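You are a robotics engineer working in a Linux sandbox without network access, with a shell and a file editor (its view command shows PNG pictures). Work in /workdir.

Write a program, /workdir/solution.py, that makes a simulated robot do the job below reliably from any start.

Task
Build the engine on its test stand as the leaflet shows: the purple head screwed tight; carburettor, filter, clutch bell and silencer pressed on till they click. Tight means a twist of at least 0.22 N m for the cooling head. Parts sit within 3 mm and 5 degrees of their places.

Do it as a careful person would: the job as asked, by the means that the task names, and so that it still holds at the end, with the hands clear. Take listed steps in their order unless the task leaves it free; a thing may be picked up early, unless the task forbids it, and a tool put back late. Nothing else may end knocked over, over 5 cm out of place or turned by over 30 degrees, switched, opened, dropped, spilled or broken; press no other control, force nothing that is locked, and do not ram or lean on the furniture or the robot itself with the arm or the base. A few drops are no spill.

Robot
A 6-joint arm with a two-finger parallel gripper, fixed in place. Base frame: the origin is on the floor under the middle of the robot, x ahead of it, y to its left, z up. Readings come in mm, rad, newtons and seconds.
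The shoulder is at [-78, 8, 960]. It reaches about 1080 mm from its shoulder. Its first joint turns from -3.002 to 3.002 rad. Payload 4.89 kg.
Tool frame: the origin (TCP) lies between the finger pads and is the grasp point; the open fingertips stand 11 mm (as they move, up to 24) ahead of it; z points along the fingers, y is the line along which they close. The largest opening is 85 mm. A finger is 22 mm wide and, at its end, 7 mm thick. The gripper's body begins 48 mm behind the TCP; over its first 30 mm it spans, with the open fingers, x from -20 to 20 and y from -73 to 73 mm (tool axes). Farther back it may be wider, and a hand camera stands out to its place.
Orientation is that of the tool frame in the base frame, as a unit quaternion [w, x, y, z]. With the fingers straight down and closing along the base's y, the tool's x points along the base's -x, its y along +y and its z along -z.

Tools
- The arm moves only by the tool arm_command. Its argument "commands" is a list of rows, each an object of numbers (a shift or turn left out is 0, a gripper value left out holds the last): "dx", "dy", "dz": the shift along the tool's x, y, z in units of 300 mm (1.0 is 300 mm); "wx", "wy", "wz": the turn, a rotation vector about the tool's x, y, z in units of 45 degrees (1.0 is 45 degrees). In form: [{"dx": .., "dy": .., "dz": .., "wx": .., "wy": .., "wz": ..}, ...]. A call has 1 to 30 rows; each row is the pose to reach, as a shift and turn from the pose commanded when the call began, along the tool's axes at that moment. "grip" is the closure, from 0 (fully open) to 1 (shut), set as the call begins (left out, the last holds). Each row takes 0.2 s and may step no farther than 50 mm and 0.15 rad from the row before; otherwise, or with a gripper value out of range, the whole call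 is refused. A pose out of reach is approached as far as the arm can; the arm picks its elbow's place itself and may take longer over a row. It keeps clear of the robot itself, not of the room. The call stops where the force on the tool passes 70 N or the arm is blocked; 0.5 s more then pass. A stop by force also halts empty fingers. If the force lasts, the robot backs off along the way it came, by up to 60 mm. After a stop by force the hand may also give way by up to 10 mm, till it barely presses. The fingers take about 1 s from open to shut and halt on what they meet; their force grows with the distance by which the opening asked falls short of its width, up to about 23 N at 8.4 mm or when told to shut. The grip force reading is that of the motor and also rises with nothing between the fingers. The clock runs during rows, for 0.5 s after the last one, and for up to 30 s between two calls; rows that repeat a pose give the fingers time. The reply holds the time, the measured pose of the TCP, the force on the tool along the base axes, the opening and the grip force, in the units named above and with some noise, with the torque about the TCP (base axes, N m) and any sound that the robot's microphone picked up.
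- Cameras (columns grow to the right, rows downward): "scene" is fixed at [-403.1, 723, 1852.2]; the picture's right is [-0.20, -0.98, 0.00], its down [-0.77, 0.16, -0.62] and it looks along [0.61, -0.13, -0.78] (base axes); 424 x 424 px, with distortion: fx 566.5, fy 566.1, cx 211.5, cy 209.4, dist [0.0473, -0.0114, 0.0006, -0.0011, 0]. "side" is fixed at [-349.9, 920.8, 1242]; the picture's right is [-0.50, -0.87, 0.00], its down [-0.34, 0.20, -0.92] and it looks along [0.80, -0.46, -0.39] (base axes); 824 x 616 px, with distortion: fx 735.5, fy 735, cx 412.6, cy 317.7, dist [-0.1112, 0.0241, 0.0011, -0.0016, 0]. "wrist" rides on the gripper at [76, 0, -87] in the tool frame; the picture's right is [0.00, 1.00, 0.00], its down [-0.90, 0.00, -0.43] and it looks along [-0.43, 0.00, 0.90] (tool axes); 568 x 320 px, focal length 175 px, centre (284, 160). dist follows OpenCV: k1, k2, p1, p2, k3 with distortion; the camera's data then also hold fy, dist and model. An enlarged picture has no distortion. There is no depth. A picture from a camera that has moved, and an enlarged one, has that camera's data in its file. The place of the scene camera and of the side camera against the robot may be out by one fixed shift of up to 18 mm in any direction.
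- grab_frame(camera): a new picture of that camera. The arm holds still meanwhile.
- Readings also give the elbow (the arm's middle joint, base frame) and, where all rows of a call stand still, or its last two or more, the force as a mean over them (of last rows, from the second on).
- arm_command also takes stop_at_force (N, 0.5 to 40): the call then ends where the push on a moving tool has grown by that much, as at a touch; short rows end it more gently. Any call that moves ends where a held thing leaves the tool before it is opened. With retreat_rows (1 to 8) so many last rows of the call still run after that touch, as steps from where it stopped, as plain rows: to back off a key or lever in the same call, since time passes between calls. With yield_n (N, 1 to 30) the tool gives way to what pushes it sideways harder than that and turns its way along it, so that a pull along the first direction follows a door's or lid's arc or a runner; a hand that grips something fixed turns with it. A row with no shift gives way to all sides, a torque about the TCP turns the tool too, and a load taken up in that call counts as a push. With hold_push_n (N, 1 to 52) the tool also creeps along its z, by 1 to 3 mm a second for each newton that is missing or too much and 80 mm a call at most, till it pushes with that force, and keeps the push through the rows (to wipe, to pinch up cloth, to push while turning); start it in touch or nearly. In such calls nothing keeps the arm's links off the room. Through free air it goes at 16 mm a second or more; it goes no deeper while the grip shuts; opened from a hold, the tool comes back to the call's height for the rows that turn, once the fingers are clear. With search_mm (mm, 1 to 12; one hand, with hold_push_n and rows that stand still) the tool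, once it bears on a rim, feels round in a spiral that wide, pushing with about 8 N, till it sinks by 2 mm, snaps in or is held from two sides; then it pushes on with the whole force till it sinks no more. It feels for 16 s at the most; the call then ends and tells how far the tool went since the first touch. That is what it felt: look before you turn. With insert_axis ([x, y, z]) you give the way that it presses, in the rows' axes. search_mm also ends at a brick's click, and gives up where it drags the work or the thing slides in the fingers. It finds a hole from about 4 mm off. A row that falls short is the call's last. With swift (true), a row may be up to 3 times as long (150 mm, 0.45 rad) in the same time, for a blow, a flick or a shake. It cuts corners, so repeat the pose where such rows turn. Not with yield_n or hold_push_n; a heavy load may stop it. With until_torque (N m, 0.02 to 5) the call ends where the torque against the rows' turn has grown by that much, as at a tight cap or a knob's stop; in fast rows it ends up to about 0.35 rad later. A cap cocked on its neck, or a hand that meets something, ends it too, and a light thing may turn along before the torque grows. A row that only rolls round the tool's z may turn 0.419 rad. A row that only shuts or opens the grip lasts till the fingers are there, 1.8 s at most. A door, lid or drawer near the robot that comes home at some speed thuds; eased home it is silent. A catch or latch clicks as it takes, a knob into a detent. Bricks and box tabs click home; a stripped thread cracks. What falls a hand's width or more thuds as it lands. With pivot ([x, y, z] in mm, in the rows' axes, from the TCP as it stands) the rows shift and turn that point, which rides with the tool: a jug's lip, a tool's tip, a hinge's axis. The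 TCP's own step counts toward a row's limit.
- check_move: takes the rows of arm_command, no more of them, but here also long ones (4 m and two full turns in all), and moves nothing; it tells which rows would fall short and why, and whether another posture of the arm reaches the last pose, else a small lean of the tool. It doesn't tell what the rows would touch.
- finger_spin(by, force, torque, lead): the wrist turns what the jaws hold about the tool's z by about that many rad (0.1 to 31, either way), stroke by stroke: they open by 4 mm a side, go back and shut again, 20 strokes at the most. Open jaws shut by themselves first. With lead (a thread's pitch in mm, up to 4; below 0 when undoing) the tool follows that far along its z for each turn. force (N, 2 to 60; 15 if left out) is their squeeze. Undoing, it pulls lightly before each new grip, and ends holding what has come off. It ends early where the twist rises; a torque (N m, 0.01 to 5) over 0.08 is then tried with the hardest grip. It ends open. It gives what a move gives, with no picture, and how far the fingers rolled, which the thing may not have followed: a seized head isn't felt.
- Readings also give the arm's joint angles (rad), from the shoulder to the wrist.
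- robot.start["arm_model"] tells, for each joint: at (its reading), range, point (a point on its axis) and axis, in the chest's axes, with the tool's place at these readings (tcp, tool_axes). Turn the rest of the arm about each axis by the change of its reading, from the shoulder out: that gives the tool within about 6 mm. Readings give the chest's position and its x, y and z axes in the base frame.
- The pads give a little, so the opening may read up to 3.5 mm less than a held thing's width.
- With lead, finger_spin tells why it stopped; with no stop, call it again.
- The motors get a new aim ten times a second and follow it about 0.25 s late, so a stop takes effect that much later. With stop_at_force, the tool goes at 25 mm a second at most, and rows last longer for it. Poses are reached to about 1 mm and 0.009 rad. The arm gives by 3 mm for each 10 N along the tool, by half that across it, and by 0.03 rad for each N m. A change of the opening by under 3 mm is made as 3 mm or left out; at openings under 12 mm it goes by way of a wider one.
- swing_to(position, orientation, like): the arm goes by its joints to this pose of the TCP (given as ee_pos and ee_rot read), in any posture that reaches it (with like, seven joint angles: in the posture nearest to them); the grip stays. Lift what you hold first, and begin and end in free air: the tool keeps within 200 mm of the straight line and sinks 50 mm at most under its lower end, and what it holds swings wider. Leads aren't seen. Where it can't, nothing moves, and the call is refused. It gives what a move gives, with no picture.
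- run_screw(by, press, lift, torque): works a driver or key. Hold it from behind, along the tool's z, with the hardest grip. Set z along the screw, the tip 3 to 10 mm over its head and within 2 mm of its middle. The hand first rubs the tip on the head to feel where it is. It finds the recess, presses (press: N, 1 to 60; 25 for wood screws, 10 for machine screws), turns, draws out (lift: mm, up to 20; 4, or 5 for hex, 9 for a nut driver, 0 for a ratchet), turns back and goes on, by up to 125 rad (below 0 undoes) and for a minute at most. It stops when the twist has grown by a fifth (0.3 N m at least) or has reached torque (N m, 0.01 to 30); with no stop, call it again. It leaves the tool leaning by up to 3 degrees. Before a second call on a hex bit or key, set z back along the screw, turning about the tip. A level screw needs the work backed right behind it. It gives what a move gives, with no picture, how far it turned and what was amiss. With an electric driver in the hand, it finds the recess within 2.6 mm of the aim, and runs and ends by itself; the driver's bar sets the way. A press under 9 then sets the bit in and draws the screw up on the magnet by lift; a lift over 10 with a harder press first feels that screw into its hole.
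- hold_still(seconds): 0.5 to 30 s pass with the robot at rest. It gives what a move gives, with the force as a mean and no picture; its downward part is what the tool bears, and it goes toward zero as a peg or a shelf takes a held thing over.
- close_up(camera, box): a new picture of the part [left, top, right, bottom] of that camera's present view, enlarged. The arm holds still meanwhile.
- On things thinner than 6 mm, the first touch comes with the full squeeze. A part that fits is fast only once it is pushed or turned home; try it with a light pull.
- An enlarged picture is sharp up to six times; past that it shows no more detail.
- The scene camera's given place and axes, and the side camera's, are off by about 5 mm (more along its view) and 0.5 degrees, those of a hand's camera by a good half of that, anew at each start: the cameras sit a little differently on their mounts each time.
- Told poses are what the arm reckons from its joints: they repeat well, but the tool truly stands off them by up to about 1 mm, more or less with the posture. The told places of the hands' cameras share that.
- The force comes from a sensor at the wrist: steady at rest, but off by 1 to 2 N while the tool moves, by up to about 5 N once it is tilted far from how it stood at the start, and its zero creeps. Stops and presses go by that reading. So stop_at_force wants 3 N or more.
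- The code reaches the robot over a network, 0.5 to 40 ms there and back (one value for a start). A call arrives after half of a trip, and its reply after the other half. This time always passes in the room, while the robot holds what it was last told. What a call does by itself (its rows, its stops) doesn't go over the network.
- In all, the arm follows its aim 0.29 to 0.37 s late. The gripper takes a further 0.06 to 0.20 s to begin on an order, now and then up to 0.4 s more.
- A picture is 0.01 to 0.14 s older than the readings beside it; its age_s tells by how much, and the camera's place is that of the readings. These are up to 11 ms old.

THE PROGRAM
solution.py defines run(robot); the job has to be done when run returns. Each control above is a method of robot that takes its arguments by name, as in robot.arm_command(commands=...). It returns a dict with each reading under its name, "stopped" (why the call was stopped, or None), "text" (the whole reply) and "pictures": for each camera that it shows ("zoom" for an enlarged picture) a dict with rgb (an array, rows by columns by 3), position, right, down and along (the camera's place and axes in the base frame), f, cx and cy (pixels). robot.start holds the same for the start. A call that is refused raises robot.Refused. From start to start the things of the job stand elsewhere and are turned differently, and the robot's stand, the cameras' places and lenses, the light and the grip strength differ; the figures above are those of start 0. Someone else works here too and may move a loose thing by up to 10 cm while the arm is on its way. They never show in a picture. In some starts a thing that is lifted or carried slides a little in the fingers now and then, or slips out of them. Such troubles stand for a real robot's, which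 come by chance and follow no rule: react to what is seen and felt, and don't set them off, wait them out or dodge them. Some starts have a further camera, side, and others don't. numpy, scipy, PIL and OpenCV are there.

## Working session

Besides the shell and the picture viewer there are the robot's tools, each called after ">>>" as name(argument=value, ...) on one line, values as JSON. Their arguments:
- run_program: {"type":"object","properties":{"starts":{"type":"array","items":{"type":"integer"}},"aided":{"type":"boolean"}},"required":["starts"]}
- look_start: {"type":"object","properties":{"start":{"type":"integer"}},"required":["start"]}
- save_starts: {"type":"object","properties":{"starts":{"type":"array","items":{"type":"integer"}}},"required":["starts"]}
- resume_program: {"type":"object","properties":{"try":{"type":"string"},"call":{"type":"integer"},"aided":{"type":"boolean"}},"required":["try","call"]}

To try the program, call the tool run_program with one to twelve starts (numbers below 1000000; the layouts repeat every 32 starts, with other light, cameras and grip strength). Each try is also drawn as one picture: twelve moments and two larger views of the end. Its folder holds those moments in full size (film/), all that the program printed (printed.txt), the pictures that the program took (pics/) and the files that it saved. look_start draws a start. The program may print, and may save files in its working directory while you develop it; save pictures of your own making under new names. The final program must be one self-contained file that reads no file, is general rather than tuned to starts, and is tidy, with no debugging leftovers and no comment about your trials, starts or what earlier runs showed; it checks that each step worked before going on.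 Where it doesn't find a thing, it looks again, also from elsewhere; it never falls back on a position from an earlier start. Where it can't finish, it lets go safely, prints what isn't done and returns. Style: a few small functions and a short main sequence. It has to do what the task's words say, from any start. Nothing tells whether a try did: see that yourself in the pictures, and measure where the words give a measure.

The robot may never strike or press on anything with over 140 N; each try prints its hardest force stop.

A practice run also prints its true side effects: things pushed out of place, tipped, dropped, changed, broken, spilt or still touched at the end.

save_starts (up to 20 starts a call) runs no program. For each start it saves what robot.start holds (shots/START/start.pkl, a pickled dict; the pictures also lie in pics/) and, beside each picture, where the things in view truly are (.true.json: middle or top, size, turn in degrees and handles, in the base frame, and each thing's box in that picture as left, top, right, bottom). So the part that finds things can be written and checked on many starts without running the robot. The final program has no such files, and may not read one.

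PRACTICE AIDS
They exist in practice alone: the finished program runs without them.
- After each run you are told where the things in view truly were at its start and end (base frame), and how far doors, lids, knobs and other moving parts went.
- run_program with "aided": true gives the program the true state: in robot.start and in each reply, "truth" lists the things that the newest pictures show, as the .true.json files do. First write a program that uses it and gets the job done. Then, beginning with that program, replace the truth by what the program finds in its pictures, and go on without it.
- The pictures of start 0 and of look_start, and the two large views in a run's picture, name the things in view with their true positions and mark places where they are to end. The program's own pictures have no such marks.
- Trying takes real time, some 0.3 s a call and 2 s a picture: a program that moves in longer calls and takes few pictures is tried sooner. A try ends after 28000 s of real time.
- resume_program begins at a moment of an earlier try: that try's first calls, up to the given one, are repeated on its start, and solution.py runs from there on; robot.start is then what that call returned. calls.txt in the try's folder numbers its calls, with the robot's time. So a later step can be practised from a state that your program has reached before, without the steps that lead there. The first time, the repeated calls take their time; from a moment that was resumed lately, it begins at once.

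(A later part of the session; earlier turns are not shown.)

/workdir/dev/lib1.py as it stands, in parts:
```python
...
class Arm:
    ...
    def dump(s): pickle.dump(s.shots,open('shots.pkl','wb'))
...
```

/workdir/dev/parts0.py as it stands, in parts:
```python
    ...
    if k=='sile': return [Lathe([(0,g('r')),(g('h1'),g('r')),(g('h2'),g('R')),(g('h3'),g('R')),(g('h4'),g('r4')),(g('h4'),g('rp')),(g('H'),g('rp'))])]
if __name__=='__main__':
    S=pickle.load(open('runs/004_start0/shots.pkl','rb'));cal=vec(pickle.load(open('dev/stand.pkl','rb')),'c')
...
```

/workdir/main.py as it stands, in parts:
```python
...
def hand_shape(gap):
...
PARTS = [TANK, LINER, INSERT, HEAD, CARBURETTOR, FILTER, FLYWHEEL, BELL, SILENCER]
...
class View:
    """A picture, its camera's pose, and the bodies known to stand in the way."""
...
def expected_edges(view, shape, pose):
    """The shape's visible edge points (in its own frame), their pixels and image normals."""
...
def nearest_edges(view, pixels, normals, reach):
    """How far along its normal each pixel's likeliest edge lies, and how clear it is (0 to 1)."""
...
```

```bash
cd /workdir && cat src/e_job.py dev/hooks.py; cat dev/t.py; cat dev/shapes.py; cat dev/pr.sh
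```

```text
# ---------------------------------------------------------------- finding things

class Bench:
    """What is known of the work: the stand's pose, and those of loose and fitted parts."""

    def __init__(self):
        self.stand, self.loose, self.fitted = None, {}, []

    @property
    def height(self):
        return self.stand[2, 3]

    def bodies(self, but=None):
        return [(STAND.shape, self.stand),
                *((part.shape, self.stand @ part.seat) for part in self.fitted if part is not but),
                *((part.shape, pose) for part, pose in self.loose.items() if part is not but)]

    def within(self, points):
        """Which points lie on the part of the bench that the arm can work on."""
        x, y, _ = np.moveaxis(moved(inv(self.stand), points), -1, 0)
        return (x > -330) & (x < 220) & (y > -470) & (y < 340)

    def room(self, shape, pose, but=None):
        """About how many mm, up to 12, the shape keeps clear of the bench and all on it."""
        points = moved(pose, np.vstack([moved(s.place, s.creases[0][::4]) for s in shape]))
        near = [(solid, moved(inv(at), points)) for body, at in self.bodies(but)
                for solid in body if not solid.hole]
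        for margin in (12, 8, 4, 1) if points[:, 2].min() > self.height + 1 else ():
            if not any(solid.contains(local, -margin).any() for solid, local in near):
                return margin
        return 0


def spot(arm, overview, thing, height, within):
    """The pose of the thing, from enlarged views of likely places in the overview, or None."""
    best = (0.2, None)
    for pixel in candidates(overview, thing, height, within, 8):
        point = overview.on_level(pixel, height + thing.rests[0][1])
        view = arm.look(point, 1.6 * thing.radius)
        best = max(best, detect(view, thing, height, around(point, thing.radius), 1), key=lambda f: f[0])
        if best[0] > 0.5:
            break
    return best[1]


def around(point, radius):
    return lambda points: norm(points[..., :2] - point[:2], axis=-1) < radius


def find_stand(arm):
    """The stand's rough pose, sought from above the place that the scene camera is aimed at."""
    scene = View(arm.robot.start["pictures"]["scene"])
    centre = scene.on_level(scene.middle, BENCH_GUESS)
    for aside in (0, 150, -80):
        vantage = shift(*centre) @ turn(z=bearing(centre)) @ shift(-20, aside, 330) @ DOWN
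        arm.travel(vantage, BENCH_GUESS + 280)
        pose = spot(arm, arm.picture([0, 0, 568, 320]), STAND, BENCH_GUESS, around(centre, 450))
        if pose is not None:
            return pose
    raise Trouble("the test stand was not found")


def calibrate(arm, stand):
    """Finds how the hand's camera truly sits and returns the stand's pose, from six views of it."""
    views = []
    for x, y, way, lean in ((-20, -40, -90, 0), (-20, 10, -60, 35), (-45, -10, 0, 35),
                            (20, -10, 0, 0), (-20, -40, 60, 35), (-20, 30, 90, 0)):
        arm.move(stand @ shift(x, y, 180) @ turn(z=way) @ turn(y=-lean) @ DOWN, settle=3)
        views.append(arm.look(moved(stand, np.array([-15, -10, 35])), 90))

    def seen_from(i):
        camera = views[i].pose
        return lambda u: (camera @ inv(camera @ pose_of(u[:6])) @ stand
                          @ pose_of(u[6:12] + u[12 + 6 * i:18 + 6 * i]))
    sightings = [(view, STAND.shape, seen_from(i)) for i, view in enumerate(views)]
    mount, place, joint_play = (3, 3, 5, 0.3, 0.3, 0.3), (8, 8, 8, 0, 0, 2), (0.4,) * 3 + (0.03,) * 3
    found = adjust(sightings, mount + place + joint_play * len(views), (12, 9, 6, 4, 2.5, 1.5, 1, 0.6, 0.5))
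    if np.median([edge_support(view, shape, pose_for(found)) for view, shape, pose_for in sightings]) < 0.55:
        raise Trouble("the views of the test stand do not agree")
    arm.mount = arm.mount @ pose_of(found[:6])
    return stand @ pose_of(found[6:12])


def survey(arm, bench, wanted):
    """Notes where all loose parts lie, looking from further places until the wanted one is seen."""
    bench.loose = {}
    for x, y, z, way in ((-80, -20, 330, 0), (20, 150, 260, -40), (20, -170, 260, 40), (-170, 0, 280, 0)):
        arm.travel(bench.stand @ shift(x, y, z) @ turn(z=way) @ DOWN, bench.height + 200)
        arm.open_to(85)
        overview = arm.picture([40, 0, 528, 275])
        for part in PARTS:
            if part not in bench.fitted and part not in bench.loose:
                pose = spot(arm, overview, part, bench.height, bench.within)
                if pose is not None:
                    bench.loose[part] = pose
        if wanted in bench.loose:
            return
    raise Trouble("it was not found")


def look_again(arm, bench, part):
    """Updates the pose of a loose part from where the hand is now."""
    centre = moved(bench.loose.pop(part), part.centre)
    view = arm.look(centre, 1.3 * part.radius + 10, bench.bodies())
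    score, pose = detect(view, part, bench.height, around(centre, part.radius), 2)
    if score < 0.15:
        raise Trouble("it is no longer where it was seen")
    bench.loose[part] = pose


# ---------------------------------------------------------------- picking up

def choose_grip(bench, part, like):
    """The grip and the tool's pose for it that leave most room and turn least from `like`."""
    options = []
    for grip, twin in product(part.grips, part.twins):
        tool = bench.loose[part] @ twin @ grip.pose
        if abs(wrist_angle(tool)) < 140:
            room = bench.room(hand_shape(grip.width + PLAY), tool, part)
            merit = room - abs(wrapped(heading(tool) - like)) / 45 - part.grips.index(grip) * 1.5
            options += [(merit, grip, tool)] if room else []
    if not options:
        raise Trouble("there is no room to grip it")
    return max(options, key=lambda option: option[0])[1:]


def pick(arm, bench, part):
    """Takes the part from the bench; returns the grip and the part's pose in the tool's frame."""
    if part not in bench.loose:
        survey(arm, bench, part)
    upright = part.seat[2, 2] > 0.5
    like = heading(bench.stand @ (DOWN if upright else part.seat @ part.grips[0].pose))
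    for _ in range(3):
        grip, tool = choose_grip(bench, part, like)
        above = shift(z=45) @ tool
        arm.open_to(grip.width + PLAY)
        arm.travel(above, bench.height + 190)
        look_again(arm, bench, part)
        same_grip, tool = choose_grip(bench, part, heading(tool))
        if same_grip is grip and norm(vector_of(inv(above) @ shift(z=45) @ tool)) < 20:
            break
    else:
        raise Trouble("it does not stay in one place")
    arm.move(shift(z=30) @ tool, settle=0)
    arm.move(tool, pace=4, settle=1, stop_at_force=6)
    arm.open_to(0)
    pose = bench.loose.pop(part)
    if abs(arm.gap - grip.width) > 3:
        arm.open_to(grip.width + PLAY)
        raise Trouble("the fingers did not close on it")
    hold = inv(arm.pose) @ tool @ inv(grip.pose)
    return grip, shift(y=-hold[1, 3]) @ hold


def check_hold(arm, part, grip, hold):
    """The part's pose in the tool's frame as the camera sees it now, for it may have slid."""
    if arm.gap < grip.width - 8:
        raise Trouble("it slipped out of the fingers")
    view = arm.look(moved(arm.pose @ hold, part.centre), part.radius + 8)
    pads = arm.pose @ shift(z=fingertip(arm.gap) - grip.past)
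    trials = []
    for swing in (0, -10, 10, -22, 22):
        pose = pads @ turn(y=swing) @ inv(pads) @ arm.pose @ hold
        centre = moved(pose, part.centre)
        slide = best_slide(view, part.shape, pose, 10)[0] / view.scale(centre)
        for start in [shift(*view.pose[:3, 1] * slide[1]) @ pose] + [pose] * (swing == 0):
            fit = refine(view, part.shape, start, pads, (2, 0.3, 2, 0.3, 3, 0.5))
            change = norm(vector_of(inv(pads) @ fit @ inv(arm.pose @ hold) @ pads))
            trials.append((edge_support(view, part.shape, fit) - 0.01 * min(change, 6), fit))
    support, pose = max(trials, key=lambda trial: trial[0])
    if support < 0.25:
        raise Trouble("it cannot be made out between the fingers")
    return inv(arm.pose) @ pose


def carry(arm, bench, part, hold, goal):
    """Takes the held part to the goal, no higher than it has to go."""
    tool, hand = goal @ inv(hold), hand_shape(arm.gap)
    way = vector_of(inv(arm.aim) @ tool)
    path = [arm.aim @ pose_of(share * way) for share in np.linspace(0, 1, 24)]
    for height in bench.height + np.arange(110, 230, 15):
        poses = [placed(pose, [*pose[:2, 3], height]) for pose in path]
        if height >= tool[2, 3] and all(
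                min(bench.room(hand, pose), bench.room(part.shape, pose @ hold)) >= 8 for pose in poses):
            break
    arm.travel(tool, height)


# ---------------------------------------------------------------- fitting

def sight_stand(arm, bench, held):
    """The stand's pose as seen from the arm's present posture."""
    view = arm.look(moved(bench.stand, np.array([-10, -15, 30])), 80, [*bench.bodies()[1:], *held])
    pose = refine(view, STAND.shape, bench.stand, bench.stand, (1, 1, 0.3, 0, 0, 0))
    return pose if edge_support(view, STAND.shape, pose) > 0.4 else bench.stand


def way_left(arm, seat, hold):
    """How far the held part still is from its seat, along its axis."""
    return (inv(seat) @ arm.pose @ hold)[2, 3]


def line_up(arm, goal, hold):
    """Brings the held part to the goal, as nearly as the arm's steps allow."""
    arm.move(goal @ inv(hold), pace=10)
    for _ in range(2):
        error = goal[:3, :2] @ (inv(goal) @ arm.pose @ hold)[:2, 3]
        if norm(error) > 0.5:
            arm.move(shift(*-error) @ arm.aim)


def advance(arm, seat, hold):
    """Goes on toward the seat until something is felt."""
    arm.slide(shift(*-seat[:3, 2] * (way_left(arm, seat, hold) + 3)) @ arm.aim, 2, stop_at_force=5)


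def feel_in(arm, part, seat, hold):
    """Puts a round part in or on, feeling for the opening if it bears on the rim."""
    entered = part.depth + 1.3 if part.joint == "thread" else max(part.depth / 2, part.depth - 5)
    line_up(arm, seat @ shift(z=part.depth + part.standoff - 8), hold)
    advance(arm, seat, hold)
    for search in ({}, {"search_mm": 3}):
        if way_left(arm, seat, hold) > entered:
            arm.push(-seat[:3, 2], 7, 4, **search)
    arm.ease()
    if 5 < way_left(arm, seat, hold) < entered:
        advance(arm, seat, hold)
    return way_left(arm, seat, hold) < min(entered, 8)


def set_in_tray(arm, part, seat, hold):
    """Dips a corner of the tank into the tray, slides it into the tray's corner and levels it."""
    corner = shift(*part.shape[0].low)

    def tool(inset, height, tilt):
        return seat @ corner @ shift(inset, inset, height) @ turn(tilt, -1.4 * tilt) @ inv(corner) @ inv(hold)
    arm.move(tool(3, part.depth + 3, 4), pace=10)
    arm.slide(tool(3, part.depth - 2.5, 4), 1, stop_at_force=4)
    arm.slide(tool(-1.2, part.depth - 2.5, 4), 1)
    arm.slide(tool(-1.2, part.depth - 2.5, 0), 0.7)
    arm.slide(tool(0, -2, 0), 1, stop_at_force=7)
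    return way_left(arm, seat, hold) < 3


def press_home(arm, seat):
    for force in (20, 26, 32):
        arm.push(-seat[:3, 2], force, 8)
        if any("snap" in sound or "click" in sound for sound in arm.sounds):
            return
    raise Trouble("it did not click")


def screw_tight(arm):
    for _ in range(4):
        reply = arm.read(arm.robot.finger_spin(by=25, force=30, torque=0.35, lead=1.2))
        if "torque asked for" in str(reply["stopped"]):
            return
    raise Trouble("it did not get tight")


def let_go(arm, grip):
    arm.ease()
    arm.open_to(grip.width + PLAY)
    arm.move(arm.aim @ shift(z=-45), pace=20)


def is_seated(arm, bench, part):
    """Whether the camera sees the part at its place."""
    seat = sight_stand(arm, bench, [(part.shape, bench.stand @ part.seat)]) @ part.seat
    view = arm.look(moved(seat, part.centre), part.radius + 8, bench.bodies(part))
    pose = refine(view, part.shape, seat, seat, (0.2, 0.2, 3, 0.5, 0.5, 3))
    error = vector_of(inv(seat) @ pose)
    return edge_support(view, part.shape, pose) > 0.3 and norm(error[:3]) < 2.5 and norm(error[3:]) < 4.5


def fit_part(arm, bench, part):
    grip, hold = pick(arm, bench, part)
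    arm.sounds.clear()
    offered = part.seat @ shift(z=part.depth + part.standoff)
    carry(arm, bench, part, hold, bench.stand @ offered)
    for _ in range(4):
        hold = check_hold(arm, part, grip, hold)
        seat = sight_stand(arm, bench, [(part.shape, arm.pose @ hold)]) @ part.seat
        if (set_in_tray if part is TANK else feel_in)(arm, part, seat, hold):
            break
        arm.move(bench.stand @ offered @ inv(hold), pace=5)
    else:
        raise Trouble("it does not go into its place")
    if part.joint == "click":
        press_home(arm, seat)
    if part.joint == "thread":
        screw_tight(arm)
    let_go(arm, grip)
    if not is_seated(arm, bench, part):
        print("NOT SEATED", part.name)
    bench.fitted.append(part)


def run(robot):
    arm, bench = Arm(robot), Bench()
    try:
        bench.stand = calibrate(arm, find_stand(arm))
        for part in PARTS:
            for attempt in range(3):
                try:
                    fit_part(arm, bench, part)
                    break
                except Trouble as trouble:
                    print(f"{part.name}: {trouble}")
                    if attempt == 2 or "does not go" in str(trouble) or "click" in str(trouble) or "made out" in str(trouble) or "not found" in str(trouble):
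                        raise
    except (Trouble, robot.Refused) as trouble:
        print(f"Stopped: {trouble}. Not done:", ", ".join(p.name for p in PARTS if p not in bench.fitted))


# ======== dev logging (not part of the program)
import time as _time, pickle as _pickle, traceback as _tb
_LOG=[None]; _ST={'n':0,'t':0,'dump':[]}
def _log(*a):
    if _LOG[0]: print(f"[{_ST['n']}|{_ST['t']:.0f}]",*a,file=_LOG[0],flush=True)
def _f(v,d=1): return '('+' '.join(f'{x:.{d}f}' for x in np.ravel(v))+')'
class _Proxy:
    def __init__(s,r): s._r=r; s.start=r.start; s.Refused=r.Refused
    def __getattr__(s,n):
        f=getattr(s._r,n)
        def g(**k):
            r=f(**k); _ST['n']+=1; _ST['t']=r.get('t',_ST['t'])
            if r.get('truth'): _ST['truth']={t['name']:t for t in r['truth']}
            if n not in('close_up','grab_frame','check_move'):
                ex='|'.join(l for l in r['text'].split('\n') if not l.startswith(('t:','ee_','ft_','wrist_t','finger_gap','grip_force','joint','elbow','chest','mean')))
                o={a:b for a,b in k.items() if a not in('commands','insert_axis')}
                _log('   .' if not(ex or 'hold_push_n' in o) else '   !',n[:3],len(k.get('commands',[])),o or '',_f(r['ee_pos']),'F',_f(r['ft_force']),'g',r['finger_gap'],r['grip_force'],ex)
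            if n=='close_up': _ST['pic']=r['pictures']['zoom']
            return r
        return g
def _wrap(name,post):
    f=globals()[name]
    def g(*a,**k):
        r=f(*a,**k); post(r,*a); return r
    globals()[name]=g
def _keep(kind,arm,**k): _ST['dump'].append(dict(kind=kind,n=_ST['n'],pose=arm.pose,gap=arm.gap,mount=arm.mount,cam={a:b for a,b in _ST['pic'].items() if a!='rgb'},png=cv2.imencode('.png',_ST['pic']['rgb'])[1],**k))
_wrap('edge_support',lambda r,*a:_ST.setdefault('es',[]).append(r))
def _es(n=1): return f"{max(_ST['es'][-n:]):.2f}"
_wrap('detect',lambda r,v,th,*a:_log('  detect',th.name,f'{r[0]:.2f}',*([_f(moved(r[1],th.centre)),'ax',_f(r[1][:3,2],2),'yaw %.1f'%bearing(r[1][:,1])] if r[1] is not None else [])))
_wrap('calibrate',lambda r,arm,s:_log('CAL',_f(vector_of(arm.mount),2),_f(vector_of(r)),'rough off',_f(vector_of(inv(r)@s)),_f(_ST['es'][-6:],2)))
_wrap('pick',lambda r,arm,b,p,*a:_log('PICK',p.name,'gap',arm.gap,'wrist %.0f'%wrist_angle(arm.pose),'spin',r[0].spin,'lean',r[0].lean,_f(vector_of(r[1]@r[0].pose))))
def _ch(r,arm,p,g,h,*a):
    P=shift(z=fingertip(arm.gap)-g.past); _log(' HOLD',p.name,_f(vector_of(inv(P)@r@inv(h)@P)),_es(6),'gap',arm.gap); _keep('hold',arm,part=p.name,grip=vars(g),hold=h,res=r)
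_wrap('check_hold',_ch)
_wrap('sight_stand',lambda r,arm,b,*a:_log('  sight',_f(vector_of(inv(b.stand)@r)[:3]),_es()))
for _n in('feel_in','set_in_tray'): _wrap(_n,lambda r,arm,p,seat,h:_log(' IN',p.name,r,_f(vector_of(inv(seat)@arm.pose@h))))
_wrap('advance',lambda r,arm,seat,h:_log('  adv',_f(vector_of(inv(seat)@arm.pose@h))))
_wrap('refine',lambda r,v,s,p,*a:_ST.__setitem__('ref',vector_of(inv(p)@r)))
def _se(r,arm,b,p): _log(' SEATED',p.name,r,_f(_ST['ref']),_es()); _keep('seated',arm,part=p.name,stand=b.stand,fitted=[q.name for q in b.fitted])
_wrap('is_seated',_se)
_run=run
def run(robot):
    import builtins
    _LOG[0]=open('log.txt','w'); t=_time.time()
    globals()['print']=lambda *a,**k:builtins.print(*a,**k) if k else (_log('SAY',*a),builtins.print(f"[{_ST['n']}]",*a))
    try: _run(_Proxy(robot))
    except Exception: _log(_tb.format_exc()); raise
    finally: _log('END real %.0f cpu %.0f'%(_time.time()-t,_time.process_time())); _pickle.dump(_ST['dump'],open('dump.pkl','wb'))
import sys;sys.path.insert(0,'.')
from main import *
import pickle,time
_,C,_=pickle.load(open('dev/cal3.pkl','rb'))
for s in (1,5,25):
    S=pickle.load(open(f'runs/009_start{s}/shots.pkl','rb'));b=Bench();b.stand=C[s][1]
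    v=View(S['full']);t=time.time();sc,p=detect(v,STAND,740,around(b.stand[:3,3],450));print(s,'stand',round(sc,2),vector_of(inv(b.stand)@p).round(1),round(time.time()-t,1))
    v=View(S['full'],C[s][0]);row=[]
    for P in PARTS:
        k=P.name.split()[-1][:4];c=np.array(S['truth'][k]['centre'])
        d=[norm(v.on_level(px,c[2])-c) for px in candidates(v,P,740,b.within,8)]
        t=time.time();sc,p=detect(View(S[k],C[s][0]),P,b.height,around(c,30),1)
        row.append(f"{k}:#{np.argmin(d)}/{min(d):.0f} {sc:.2f} e{norm((moved(p,P.centre)-c)[:2]):.1f} {time.time()-t:.1f}s")
    print(*row,sep=' | ')
# parametrised shapes, for fitting their numbers
exec(open('src/a_geom.py').read()); exec(open('src/c_vision.py').read())
np.set_printoptions(suppress=True,linewidth=200)
def along_y(z): return shift(z=z)@turn(x=-90)
PP=dict(
 stan=dict(px=41.2,py0=-88,py1=68.3,pb=.5,pz=9.1,top=99.8,rb=11.7,rt=16.9,sy=-53,sz=73.9,sro=9.5,sri=6.5,cz=50.3,cr=3.9,cy1=-97.3,cy0=-70,nr=11.4,ny=-67,ez=75.8,er=6.4,ey1=37,ey0=26.5,er2=9.7,tx=-65.8,ty=-33.25,tz=18.4,tox=21,toy=31.9,tix=17.1,tiy=27.9,lx0=-38.3,lx1=-29.2,ly0=1.9,ly1=51.3),
 fing=dict(g=42.6,w=11,t=12,b=-25.5,th=6.5),
 line=dict(r=11.23,h1=28.2,R=14.1,H=30.7,ri=9.3),
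 inse=dict(r=9,h1=4.5,R=14.2,h2=8.6,rp=1.2,H=21),
 head=dict(r=20.8,h1=19,R=25.1,H=48.6,ri=6.6),
 carb=dict(r=6.3,h1=10.5,bx=8.9,by=11,h2=26,rn=6.7,H=35.6,kz=18,kr=3.3,ky=16.8),
 filt=dict(r=10.5,h1=9.8,R=14.8,h2=12.6,ry=14.1,h3=33.2,H=35.4),
 tank=dict(x=16.9,y=27.7,h=38.6,r=10.5,H=44.2),
 flyw=dict(R=19.45,H=11.7,ri=4.05),
 bell=dict(R=16.8,h=13.8,rg=8.9,H=21.6,ri=4),
 sile=dict(r=9.78,h1=15.4,h2=27.2,R=13.65,h3=77.6,h4=93.3,r4=6,rp=3.9,H=103.6))
def shape(k,p):
    class P: pass
    g=P();g.__dict__=p
    if k=='stan': return [Block((-g.px,g.py0,g.pb),(g.px,g.py1,g.pz),'slate',bevel=1),Block((-90,-68,0),(-39,2,g.pz+.3),'slate',edged=False),
      Block((g.lx0,g.ly0,g.pz-1),(g.lx1,g.ly1,g.pz),'white'),Block((-26,-16,8),(26,16,49),'slate',edged=False),
      Drum((-20,20),19,'steel',place=along_y(50),edged=False),Drum((50,86),20,'steel',edged=False),
      Drum((80,g.top),g.rt,'steel',bevel=1.5),Drum((g.ny,-10),g.nr,'steel',bevel=1.5,place=along_y(g.cz)),Drum((g.cy1,-60),g.cr,'steel',bevel=1,place=along_y(g.cz)),
      Drum((55,g.sz),g.sro,'steel',rims=(1,),bevel=1,place=shift(y=g.sy)),Drum((10,g.ey0),g.er2,'steel',bevel=.8,place=along_y(g.ez)),Drum((20,g.ey1),g.er,'black',bevel=.8,place=along_y(g.ez)),
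      Block((g.tx-g.tox,g.ty-g.toy,g.pz),(g.tx+g.tox,g.ty+g.toy,g.tz),'white',bevel=.5),Block((g.tx-g.tix,g.ty-g.tiy,g.pz),(g.tx+g.tix,g.ty+g.tiy,g.tz),'white',hole=True),
      Drum((68,g.top),g.rb,'steel',rims=(1,),hole=True),Drum((63,g.sz),g.sri,'steel',rims=(1,),hole=True,place=shift(y=g.sy))]
    if k=='fing': return [Block((-g.w,g.g,g.b),(g.w,g.g+g.th,g.t),'black',place=turn(z=a)) for a in(0,180)]+[Block((-13,g.g+2,-60),(13,g.g+25,g.b+3),'black',place=turn(z=a),edged=False) for a in(0,180)]
    if k=='line': return [Drum((0,g.h1+1),g.r,'brass',rims=(0,),bevel=.5),Drum((g.h1,g.H),g.R,'brass',bevel=.3),Drum((0,g.H),g.ri,'brass',hole=True)]
    if k=='inse': return [Drum((0,6),g.r,'copper',rims=(0,),bevel=.5),Drum((g.h1,g.h2),g.R,'copper',bevel=.4),Drum((8,15),4.3,'steel',edged=False),Drum((14,g.H),g.rp,'steel',rims=(1,))]
    if k=='head': return [Drum((0,g.h1+1),g.r,'purple',rims=(0,),bevel=.5),Drum((g.h1,g.H),g.R,'purple',bevel=.4),Drum((0,g.H),g.ri,'purple',rims=(1,),hole=True)]
    if k=='carb': return [Drum((0,12),g.r,'steel',rims=(0,),bevel=.5),Drum((-g.ky,g.ky),g.kr,'brass',bevel=.5,place=shift(z=g.kz)@turn(y=90)),Block((-g.by,-g.bx,g.h1),(g.by,g.bx,g.h2),'black',bevel=1.8),Drum((24,g.H),g.rn,'black',rims=(1,),bevel=1)]
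    if k=='filt': return [Drum((0,11),g.r,'black',rims=(0,),bevel=.5),Drum((g.h1,g.h2),g.R,'black',bevel=.5),Drum((g.h2,g.h3),g.ry,'yellow'),Drum((g.h3,g.H),g.R,'black',bevel=.5)]
    if k=='tank': return [Block((-g.x,-g.y,0),(g.x,g.y,g.h),'white',bevel=2.2),Drum((g.h,g.H),g.r,'green',bevel=.6)]
    if k=='flyw': return [Drum((0,g.H),g.R,'red'),Drum((0,g.H),g.ri,'red',hole=True)]
    if k=='bell': return [Drum((0,g.h),g.R,'black',bevel=1),Drum((g.h,g.H),g.rg,'steel',edged=False),Drum((0,g.H),g.ri,'black',hole=True)]
    if k=='sile': return [Drum((0,g.h1),g.r,'steel',rims=(0,)),Drum((g.h1,g.h2),(g.r,g.R),'steel',rims=()),Drum((g.h2,g.h3),g.R,'steel',rims=()),Drum((g.h3,g.h4),(g.R,g.r4),'steel',rims=(1,)),Drum((g.h4,g.H),g.rp,'steel',rims=(1,))]
def overlay(view,sh,pose,scale=1,crop=None):
    _,px,n=expected_edges(view,sh,pose);off,cl=nearest_edges(view,px,n,3)
    im=cv2.resize(np.clip(view.rgb,0,255).astype(np.uint8),None,fx=scale,fy=scale,interpolation=cv2.INTER_CUBIC if scale>1 else cv2.INTER_AREA)
    for p,o,c in zip(px,off,cl): cv2.circle(im,tuple(np.round(((p+.5)*scale-.5)*8).astype(int)),5,(0,255,0) if c>.2 and abs(o)<1.2 else (255,0,0),-1,cv2.LINE_AA,3)
    if crop:
        m=((px.min(0)+px.max(0))/2*scale) if len(px) else view.size/2*scale;im=cv2.getRectSubPix(im,crop,(float(int(m[0]))+.5,float(int(m[1]))+.5))
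    return im[::-1,::-1]
def sheet(ims,n,name='v/m.png'):
    ims=list(ims);ims+=[ims[0]*0]*(-len(ims)%n)
    cv2.imwrite(name,np.vstack([np.hstack(ims[i:i+n]) for i in range(0,len(ims),n)])[...,::-1])
def shape_step(k,p,obs,free,spreads,reach=.5):
    """obs: list of groups; group = list of (view,pose) sharing one pose correction. returns the change of the free numbers"""
    from scipy.spatial import cKDTree
    sh=shape(k,p);alt=[shape(k,{**p,n:p[n]+.02}) for n in free];H=np.eye(len(free))/.5**2*20;b=np.zeros(len(free))
    for (v,pose,spread) in obs:
        pts,px,nr=expected_edges(v,sh,pose);span=max(1.5,reach*v.scale(pose[:3,3]));off,cl=nearest_edges(v,px,nr,span);eye=moved(inv(pose),v.pose[:3,3]);J=[]
        for a in alt:
            q,t=map(np.vstack,zip(*[s.outline(eye) for s in a if s.edged]));i=cKDTree(q).query(pts)[1];d=q[i]-pts;d-=t[i]*(d*t[i]).sum(1,keepdims=True);d[norm(d,axis=1)>.05]=0
            J.append(((v.pixels(moved(pose,pts+d))-px)*nr).sum(1)/.02)
        C=shift(*pose[:3,3]);K=[((v.pixels(moved(C@pose_of(e)@inv(C)@pose,pts))-px)*nr).sum(1)/.01 for e in .01*np.eye(6)]
        J=np.array(J).T;K=np.array(K).T;w=cl/(1+(off/(.5*span))**2)**2/span**2
        A=K.T*w@K+np.diag(np.array(spread,float)**-2);B=J.T*w@K
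        H+=J.T*w@J-B@np.linalg.solve(A,B.T);b+=J.T*w@off-B@np.linalg.solve(A,K.T*w@off)
    return np.linalg.solve(H,b)
sed -e 's/the force on the tool changed by as much as was asked/FORCE/; s/; the commanded pose[^|]*//; s/stopped in row/@/; s/out of reach, approached as far as the arm can/OOR/; s/  */ /g; s/the tool went since the first touch/went/; s/mean force/mF/' "$@"
```

```bash
cd /workdir && export OMP_NUM_THREADS=1 && cat > dev/ov.py <<'EOF'
import sys;sys.path.insert(0,'.')
from main import *
import pickle
ims=[]
for s in (0,1,4,5,18,25):
    S=pickle.load(open(f'runs/009_start{s}/shots.pkl','rb'));ims.append(np.array(S['full']['rgb']))
cv2.imwrite('v/m.png',np.vstack([np.hstack(ims[i:i+2]) for i in range(0,6,2)])[...,::-1])
EOF
python3 dev/ov.py
```

```text
(no output)
```

View /workdir/v/m.png

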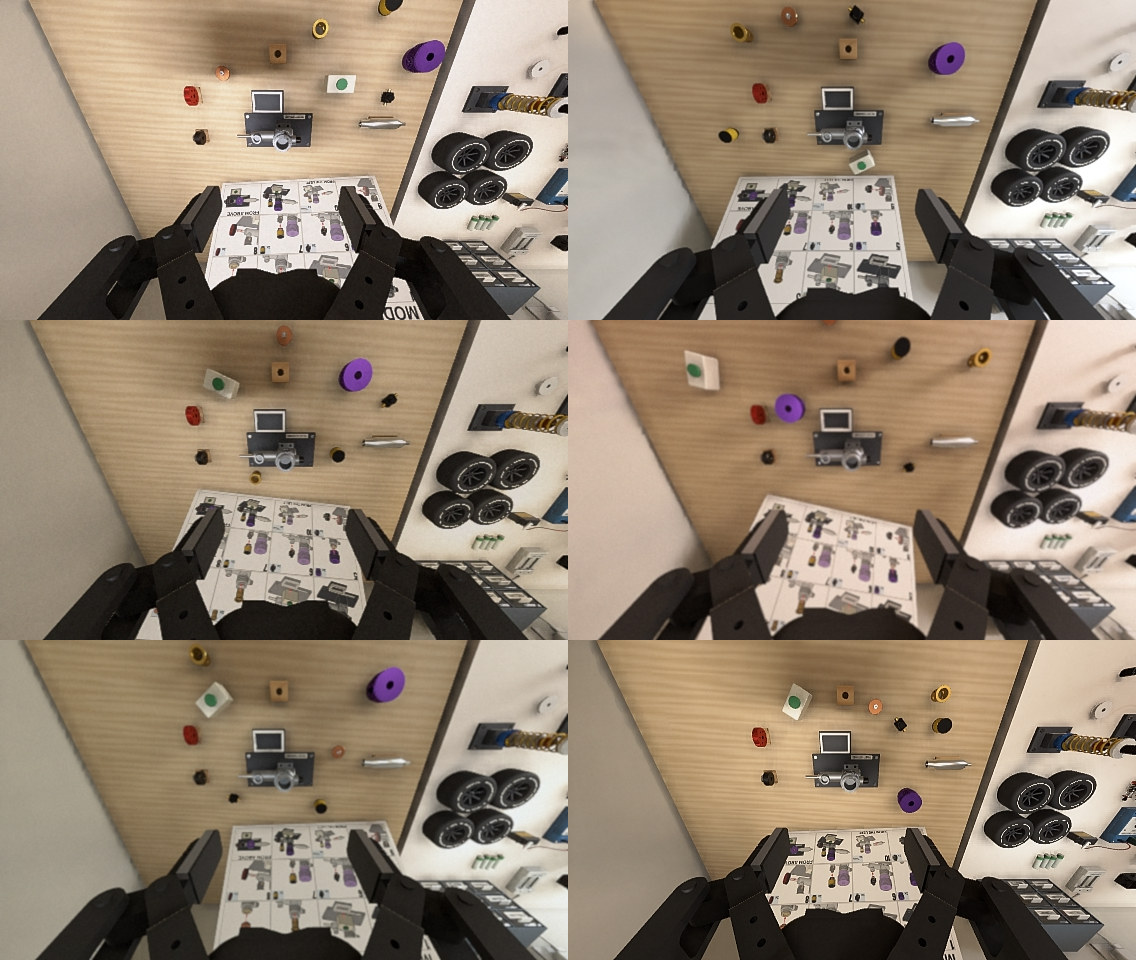

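>>> run_program(starts=[0], aided=true)

```text
start 0: the program ran to its end; ended at 399 s after 207 calls; force stops 0; side effects: en filter is still touched; picture: runs/010_start0/film.png
truly, at the start (base frame, mm): cylinder liner middle [303.0, 527.0, 755.0], turned 163.0 degrees; glow plug insert middle [493.0, 441.0, 751.0], turned 141.0 degrees; flywheel middle [573.0, 424.0, 763.0], turned 135.0 degrees; fuel tank middle [334.0, 628.0, 762.0], turned -45.0 degrees; cooling head middle [191.0, 703.0, 764.0], turned 30.0 degrees; carburettor middle [275.0, 723.0, 758.0], turned 131.0 degrees; air filter middle [190.0, 585.0, 758.0], turned -27.0 degrees; silencer middle [313.0, 769.0, 757.0], turned -45.0 degrees; clutch bell middle [644.0, 487.0, 760.0], turned 135.0 degrees; rod eye middle [-28.0, 856.0, 765.0], turned -45.0 degrees; spring retainer middle [25.0, 894.0, 754.0], turned -45.0 degrees
truly, at the end (base frame, mm): cylinder liner middle [492.0, 619.0, 827.0], turned 163.0 degrees; glow plug insert middle [492.0, 619.0, 848.0], turned 141.0 degrees; flywheel middle [573.0, 424.0, 763.0], turned 135.0 degrees; fuel tank middle [468.0, 548.0, 770.0], turned -45.0 degrees; cooling head middle [491.0, 619.0, 857.0], turned 12.0 degrees; carburettor middle [530.0, 581.0, 822.0], turned 135.0 degrees; air filter middle [528.0, 583.0, 851.0], turned 61.0 degrees; silencer middle [313.0, 769.0, 757.0], turned -45.0 degrees; clutch bell middle [644.0, 487.0, 760.0], turned 135.0 degrees; engine leaflet middle [623.0, 818.0, 873.0], turned -41.0 degrees
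truly, parts that move: top desk cabinet drawer slides from 0 (shut) to 315 (open) mm: 0 at the start, 0 to 0 on the way, 0 at the end
[207] air filter: it did not click
[207] Stopped: it did not click. Not done: air filter, flywheel, clutch bell, silencer
```

```bash
cd /workdir && grep -v '   \. ' runs/010_start0/log.txt | dev/pr.sh | cut -c1-330
```

```text
[3|4] detect test stand 0.75 (498.1 598.7 750.0) ax (-0.00 -0.00 1.00) yaw 134.7
[15|30] CAL (2.65 0.28 -1.65 0.15 0.05 -0.29) (492.2 618.4 739.8 0.0 -0.0 45.0) rough off (0.3 -3.2 0.2 0.0 0.0 -0.3) (0.86 0.85 0.91 0.86 0.80 0.83)
[20|42] detect fuel tank 0.05 (435.9 266.8 761.8) ax (-0.00 -0.00 1.00) yaw 136.0
[21|42] detect fuel tank 0.13 (433.1 891.6 761.8) ax (0.00 -0.00 1.00) yaw 170.2
[22|42] detect fuel tank 0.76 (335.6 626.8 761.8) ax (0.00 -0.00 1.00) yaw 134.5
[23|42] detect cylinder liner 0.12 (199.7 581.9 755.0) ax (0.00 -0.00 1.00) yaw 90.0
[24|42] detect cylinder liner 0.42 (304.4 527.8 755.0) ax (0.00 -0.00 1.00) yaw 90.0
[25|42] detect cylinder liner 0.12 (199.8 582.0 755.0) ax (-0.00 -0.00 1.00) yaw 90.0
[26|42] detect cylinder liner 0.14 (200.8 581.6 755.0) ax (-0.00 0.00 1.00) yaw 90.0
[27|42] detect cylinder liner 0.41 (304.5 527.8 755.0) ax (0.00 -0.00 1.00) yaw 90.0
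[28|42] detect cylinder liner 0.42 (304.5 527.8 755.0) ax (0.00 -0.00 1.00) yaw 90.0
[29|42] detect cylinder liner 0.15 (200.8 581.4 755.0) ax (-0.00 0.00 1.00) yaw 90.0
[30|42] detect cylinder liner 0.41 (304.6 527.8 755.0) ax (0.00 -0.00 1.00) yaw 90.0
[31|42] detect cooling head 0.55 (194.6 701.0 764.0) ax (0.00 0.00 1.00) yaw 89.9
[32|42] detect carburettor 0.12 (190.1 580.2 757.3) ax (0.00 -0.00 1.00) yaw 162.4
[33|42] detect carburettor 0.60 (277.2 721.7 757.3) ax (0.00 -0.00 1.00) yaw -139.5
[34|42] detect air filter 0.62 (192.7 585.1 757.3) ax (0.00 -0.00 1.00) yaw 90.0
[35|42] detect flywheel 0.74 (573.2 425.0 762.3) ax (0.71 -0.70 -0.00) yaw -134.4
[36|42] detect clutch bell 0.21 (192.4 589.2 759.5) ax (-0.49 -0.87 0.00) yaw 150.9
[37|42] detect clutch bell 0.30 (281.4 719.3 759.5) ax (0.87 -0.50 0.00) yaw -119.9
[38|42] detect clutch bell 0.29 (456.3 558.9 759.5) ax (0.72 -0.69 -0.00) yaw -134.0
[39|42] detect clutch bell 0.40 (727.9 566.6 759.5) ax (-0.18 0.98 0.00) yaw 10.1
[40|42] detect clutch bell 0.32 (456.3 559.1 759.5) ax (0.72 -0.69 -0.00) yaw -134.0
[41|42] detect clutch bell 0.23 (192.4 589.2 759.5) ax (-0.48 -0.88 -0.00) yaw 151.2
[42|42] detect clutch bell 0.36 (483.6 821.0 759.5) ax (0.97 -0.24 -0.00) yaw -103.8
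[43|42] detect clutch bell 0.16 (528.9 585.6 759.5) ax (0.54 0.84 0.00) yaw -32.9
[44|42] detect silencer 0.32 (525.4 783.1 756.5) ax (-0.70 0.72 -0.00) yaw 44.1
[45|42] detect silencer 0.36 (523.1 626.0 756.5) ax (-0.68 0.73 0.00) yaw 43.2
[46|42] detect silencer 0.33 (577.8 737.0 756.5) ax (0.79 -0.61 -0.00) yaw -127.4
[47|42] detect silencer 0.14 (221.4 855.5 756.5) ax (-0.71 -0.71 0.00) yaw 135.1
[48|42] detect silencer 0.19 (305.9 938.3 756.5) ax (-0.76 -0.65 0.00) yaw 130.4
[49|42] detect silencer 0.16 (398.0 1053.6 756.5) ax (1.00 0.08 0.00) yaw -85.2
[50|42] detect silencer 0.32 (653.0 671.2 756.5) ax (0.80 -0.60 0.00) yaw -127.1
[51|42] detect silencer 0.20 (193.6 794.0 756.5) ax (-0.71 -0.71 -0.00) yaw 134.9
[55|67] detect fuel tank 0.41 (333.2 626.0 761.8) ax (0.00 0.00 1.00) yaw 135.1
[58|76] PICK fuel tank gap 56.0 wrist -17 spin 0 lean 0 (-0.2 0.1 0.4 0.1 0.0 0.0)
[62|80] HOLD fuel tank (-0.9 0.1 0.5 -0.1 -0.7 0.1) 0.93 gap 56.0
[63|80] sight (0.0 -0.0 0.0) 0.32
[68|92] IN fuel tank True (-1.6 -0.2 -1.3 0.0 0.1 -0.1)
[72|96] sight (0.0 -0.0 0.0) 0.38
[73|96] SEATED fuel tank True (0.1 -0.2 -0.2 0.2 0.3 -0.2) 0.42
[78|105] detect cylinder liner 0.66 (302.7 526.7 755.0) ax (-0.00 -0.00 1.00) yaw 90.0
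[81|112] PICK cylinder liner gap 28.8 wrist -15 spin 0 lean 0 (0.7 0.2 0.3 0.2 -0.2 0.0)
[85|116] HOLD cylinder liner (0.6 0.2 0.4 -0.1 -1.3 0.0) 0.85 gap 28.8
[86|116] sight (-0.4 0.3 -0.2) 0.82
[90|126] ! arm 18 {'stop_at_force': 5} (492.6 619.1 864.0) F (-0.2 0.0 1.3) g 28.8 22.7 @ 18: FORCE
[90|126] adv (-0.6 0.2 3.1 -0.0 -0.0 0.0)
[90|126] IN cylinder liner True (-0.6 0.2 3.1 -0.0 -0.0 0.0)
[93|129] sight (-0.5 0.3 0.1) 0.85
[94|129] SEATED cylinder liner True (-0.0 -0.0 0.7 0.0 -0.2 -0.0) 0.83
[99|134] detect cooling head 0.54 (194.4 701.1 764.0) ax (0.00 0.00 1.00) yaw 89.9
[100|134] detect carburettor 0.12 (190.2 580.1 757.3) ax (-0.00 -0.00 1.00) yaw 162.4
[101|134] detect carburettor 0.59 (277.2 721.8 757.3) ax (0.00 -0.00 1.00) yaw -139.6
[102|134] detect air filter 0.63 (192.7 585.0 757.3) ax (-0.00 -0.00 1.00) yaw 90.0
[103|134] detect flywheel 0.71 (573.5 424.8 762.3) ax (0.71 -0.70 -0.00) yaw -134.4
[104|134] detect clutch bell 0.20 (192.9 588.7 759.5) ax (-0.48 -0.88 0.00) yaw 151.2
[105|134] detect clutch bell 0.32 (274.3 723.7 759.5) ax (-0.85 0.53 -0.00) yaw 58.2
[106|134] detect clutch bell 0.41 (728.7 566.6 759.5) ax (-0.17 0.98 0.00) yaw 10.0
[107|134] detect clutch bell 0.22 (193.0 588.7 759.5) ax (-0.48 -0.88 0.00) yaw 151.0
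[108|134] detect clutch bell 0.36 (481.3 829.0 759.5) ax (0.97 -0.23 -0.00) yaw -103.0
[109|134] detect clutch bell 0.16 (529.6 585.2 759.5) ax (0.55 0.83 -0.00) yaw -33.5
[110|134] detect clutch bell 0.26 (468.5 593.8 759.5) ax (-0.52 -0.86 -0.00) yaw 149.0
[111|134] detect clutch bell 0.56 (643.5 487.8 759.5) ax (0.71 -0.70 0.00) yaw -134.4
[112|134] detect silencer 0.31 (525.6 783.4 756.5) ax (-0.70 0.72 -0.00) yaw 44.2
[113|134] detect silencer 0.32 (560.6 749.1 756.5) ax (-0.85 0.52 -0.00) yaw 58.6
[114|134] detect silencer 0.18 (304.8 937.4 756.5) ax (-0.75 -0.66 0.00) yaw 131.5
[115|134] detect silencer 0.16 (227.9 862.2 756.5) ax (0.70 0.71 0.00) yaw -44.7
[116|134] detect silencer 0.32 (653.4 671.1 756.5) ax (0.80 -0.60 0.00) yaw -127.0
[117|134] detect silencer 0.34 (520.4 623.2 756.5) ax (-0.75 0.66 0.00) yaw 48.5
[118|134] detect silencer 0.15 (398.0 1052.5 756.5) ax (0.99 0.12 0.00) yaw -83.1
[119|134] detect silencer 0.15 (223.2 857.4 756.5) ax (-0.71 -0.71 0.00) yaw 135.0
[123|153] detect glow plug insert 0.68 (493.1 443.8 750.3) ax (-0.00 0.00 1.00) yaw 90.0
[127|160] detect glow plug insert 0.67 (493.5 440.4 750.3) ax (-0.00 0.00 1.00) yaw 90.0
[130|166] PICK glow plug insert gap 28.8 wrist 3 spin 0 lean 0 (0.2 0.1 0.1 0.3 -0.0 0.0)
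[134|170] HOLD glow plug insert (-0.5 -0.0 -0.3 0.0 9.3 -0.0) 0.34 gap 28.8
[135|170] sight (-0.5 0.0 -0.3) 0.81
[137|175] ! arm 6 {'stop_at_force': 5} (489.8 616.0 865.9) F (0.1 -0.8 -0.2) g 28.8 23.1 @ 6: FORCE
[137|175] adv (0.7 -0.0 1.7 -0.1 0.1 0.0)
[137|175] IN glow plug insert True (0.7 -0.0 1.7 -0.1 0.1 0.0)
[140|178] sight (-0.4 0.2 -0.3) 0.91
[141|178] SEATED glow plug insert True (0.1 -0.0 0.5 -0.0 0.2 0.0) 0.87
[146|187] detect cooling head 0.78 (191.4 702.1 764.0) ax (-0.00 -0.00 1.00) yaw 90.1
[149|194] PICK cooling head gap 52.0 wrist -30 spin 0 lean 0 (-0.3 -0.0 0.9 -0.0 0.1 0.1)
[153|199] HOLD cooling head (0.2 0.3 0.1 -0.1 0.1 -0.0) 0.92 gap 52.0
[154|199] sight (-0.4 0.2 -0.0) 0.85
[156|206] ! arm 14 {'stop_at_force': 5} (491.6 617.6 885.5) F (0.0 0.4 0.7) g 52.0 22.5 @ 12: FORCE
[156|206] adv (-0.6 0.0 4.0 0.2 0.2 0.1)
[156|206] IN cooling head True (-0.6 0.0 4.0 0.2 0.2 0.1)
[157|272] ! fin 0 {'by': 25, 'force': 30, 'torque': 0.35, 'lead': 1.2} (492.5 619.2 883.2) F (-0.1 0.1 -0.1) g 65.6 0.0 fingers rolled: 18.326|strokes: 7
[158|320] ! fin 0 {'by': 25, 'force': 30, 'torque': 0.35, 'lead': 1.2} (492.4 618.0 882.8) F (-0.8 0.6 0.9) g 66.0 0.1 fingers rolled: 7.226|strokes: 5|stopped: the twist at the wrist rose to the torque asked for
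[161|322] sight (-0.5 -0.2 0.2) 0.78
[162|322] SEATED cooling head True (-0.2 -0.1 -1.1 -0.2 0.2 -0.0) 0.83
[167|331] detect carburettor 0.69 (276.2 722.6 757.3) ax (0.00 -0.00 1.00) yaw -139.4
[170|337] PICK carburettor gap 13.6 wrist 61 spin 0 lean 0 (-0.1 -0.2 0.9 -0.3 -0.0 -0.1)
[174|343] HOLD carburettor (0.3 0.0 0.6 0.0 -1.7 -0.0) 0.74 gap 13.6
[175|343] sight (-0.1 -1.4 -0.3) 0.71
[177|348] ! arm 10 {'stop_at_force': 5} (530.0 580.1 864.0) F (-0.4 0.1 0.3) g 13.6 22.8 @ 6: FORCE
[177|348] adv (-0.3 0.1 8.6 0.0 0.1 0.1)
[178|349] ! arm 4 {'hold_push_n': 7} (529.7 580.0 857.5) F (-1.3 -0.2 3.2) g 13.6 22.8 
[178|349] IN carburettor True (-0.1 0.4 2.1 0.0 0.1 0.1)
[179|351] ! arm 8 {'hold_push_n': 20} (530.6 579.9 856.0) F (-2.5 -5.7 19.2) g 13.6 23.3 heard: snap
[185|357] sight (-0.0 -1.5 -0.1) 0.66
[186|357] SEATED carburettor True (-0.1 0.1 0.6 -0.1 -0.3 0.1) 0.86
[191|367] detect air filter 0.67 (189.5 585.1 757.3) ax (-0.00 -0.00 1.00) yaw 90.0
[194|373] PICK air filter gap 29.2 wrist -27 spin 0 lean 0 (0.0 -0.1 0.4 -0.1 -0.0 0.1)
[198|379] HOLD air filter (1.5 0.2 1.7 -0.0 -10.8 0.0) 0.88 gap 29.2
[199|379] sight (-0.0 -1.2 -0.2) 0.66
[202|385] ! arm 9 {'stop_at_force': 5} (527.2 583.0 879.2) F (-1.0 0.2 1.2) g 29.2 22.7 @ 5: FORCE
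[202|385] adv (-0.3 0.3 9.5 -0.0 0.1 -0.0)
[203|387] ! arm 4 {'hold_push_n': 7} (527.1 583.1 879.2) F (-1.7 -1.0 7.0) g 29.2 22.6 
[204|392] ! arm 4 {'hold_push_n': 7, 'search_mm': 3} (525.8 585.2 872.2) F (-0.8 0.3 1.7) g 29.2 23.0 went: [-1.4, 2.1, -7.1]|@ 4: it sank and bears again, or is held from two sides
[204|392] IN air filter True (2.2 0.1 2.6 0.5 0.2 -0.1)
[205|395] ! arm 8 {'hold_push_n': 20} (525.7 585.3 871.8) F (-3.4 -3.3 20.8) g 29.2 22.7 
[206|397] ! arm 8 {'hold_push_n': 26} (525.9 585.5 871.3) F (-4.1 -3.7 24.7) g 29.2 22.6 
[207|399] ! arm 8 {'hold_push_n': 32} (525.8 585.2 867.1) F (-4.6 -5.8 31.5) g 29.2 22.7 
[207|399] SAY air filter: it did not click
[207|399] SAY Stopped: it did not click. Not done: air filter, flywheel, clutch bell, silencer
[207|399] END real 329 cpu 95
```

```bash
cd /workdir && export OMP_NUM_THREADS=1 && cat > dev/dv.py <<'EOF'
import sys;sys.path.insert(0,'.')
from main import *
import pickle,glob
np.set_printoptions(suppress=True,linewidth=200)
BY={p.name:p for p in PARTS}
def overlay(view,sh,pose,scale=1,crop=None,flip=True):
    _,px,n=expected_edges(view,sh,pose);off,cl=nearest_edges(view,px,n,3)
    im=cv2.resize(np.clip(view.rgb,0,255).astype(np.uint8),None,fx=scale,fy=scale,interpolation=cv2.INTER_CUBIC if scale>1 else cv2.INTER_AREA)
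    for p,o,c in zip(px,off,cl): cv2.circle(im,tuple(np.round(((p+.5)*scale-.5)*8).astype(int)),5,(0,255,0) if c>.2 and abs(o)<1.2 else (255,0,0),-1,cv2.LINE_AA,3)
    if crop:
        m=((px.min(0)+px.max(0))/2*scale) if len(px) else view.size/2*scale;im=cv2.getRectSubPix(im,crop,(float(int(m[0]))+.5,float(int(m[1]))+.5))
    return np.ascontiguousarray(im[::-1,::-1]) if flip else im
def label(im,t):
    im=np.ascontiguousarray(im);cv2.putText(im,t,(3,13),0,.42,(0,0,0),3,cv2.LINE_AA);cv2.putText(im,t,(3,13),0,.42,(255,255,0),1,cv2.LINE_AA);return im
def sheet(ims,n,name='v/m.png'):
    ims=list(ims);ims+=[ims[0]*0]*(-len(ims)%n)
    cv2.imwrite(name,np.vstack([np.hstack(ims[i:i+n]) for i in range(0,len(ims),n)])[...,::-1])
def load(run): return pickle.load(open(glob.glob(f'runs/{run}*/dump.pkl')[0],'rb'))
def view_of(d): return View({**d['cam'],'rgb':cv2.imdecode(d['png'],1)},d['mount'],[(hand_shape(d['gap']),d['pose'])])
if __name__=='__main__':
    ims=[]
    for run in sys.argv[2:]:
      for d in load(run):
        if d['kind']=='hold' and (sys.argv[1]=='all' or sys.argv[1] in d['part']):
            ims.append(label(overlay(view_of(d),BY[d['part']].shape,d['pose']@d['res'],1,(360,320)),f"{run} {d['n']}"))
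    sheet(ims,min(len(ims),4))
EOF
python3 dev/dv.py all 010_start0; ls runs/010_start0/film | tail -4
```

```text
08_182s.png
09_272s.png
10_355s.png
11_399s.png
```

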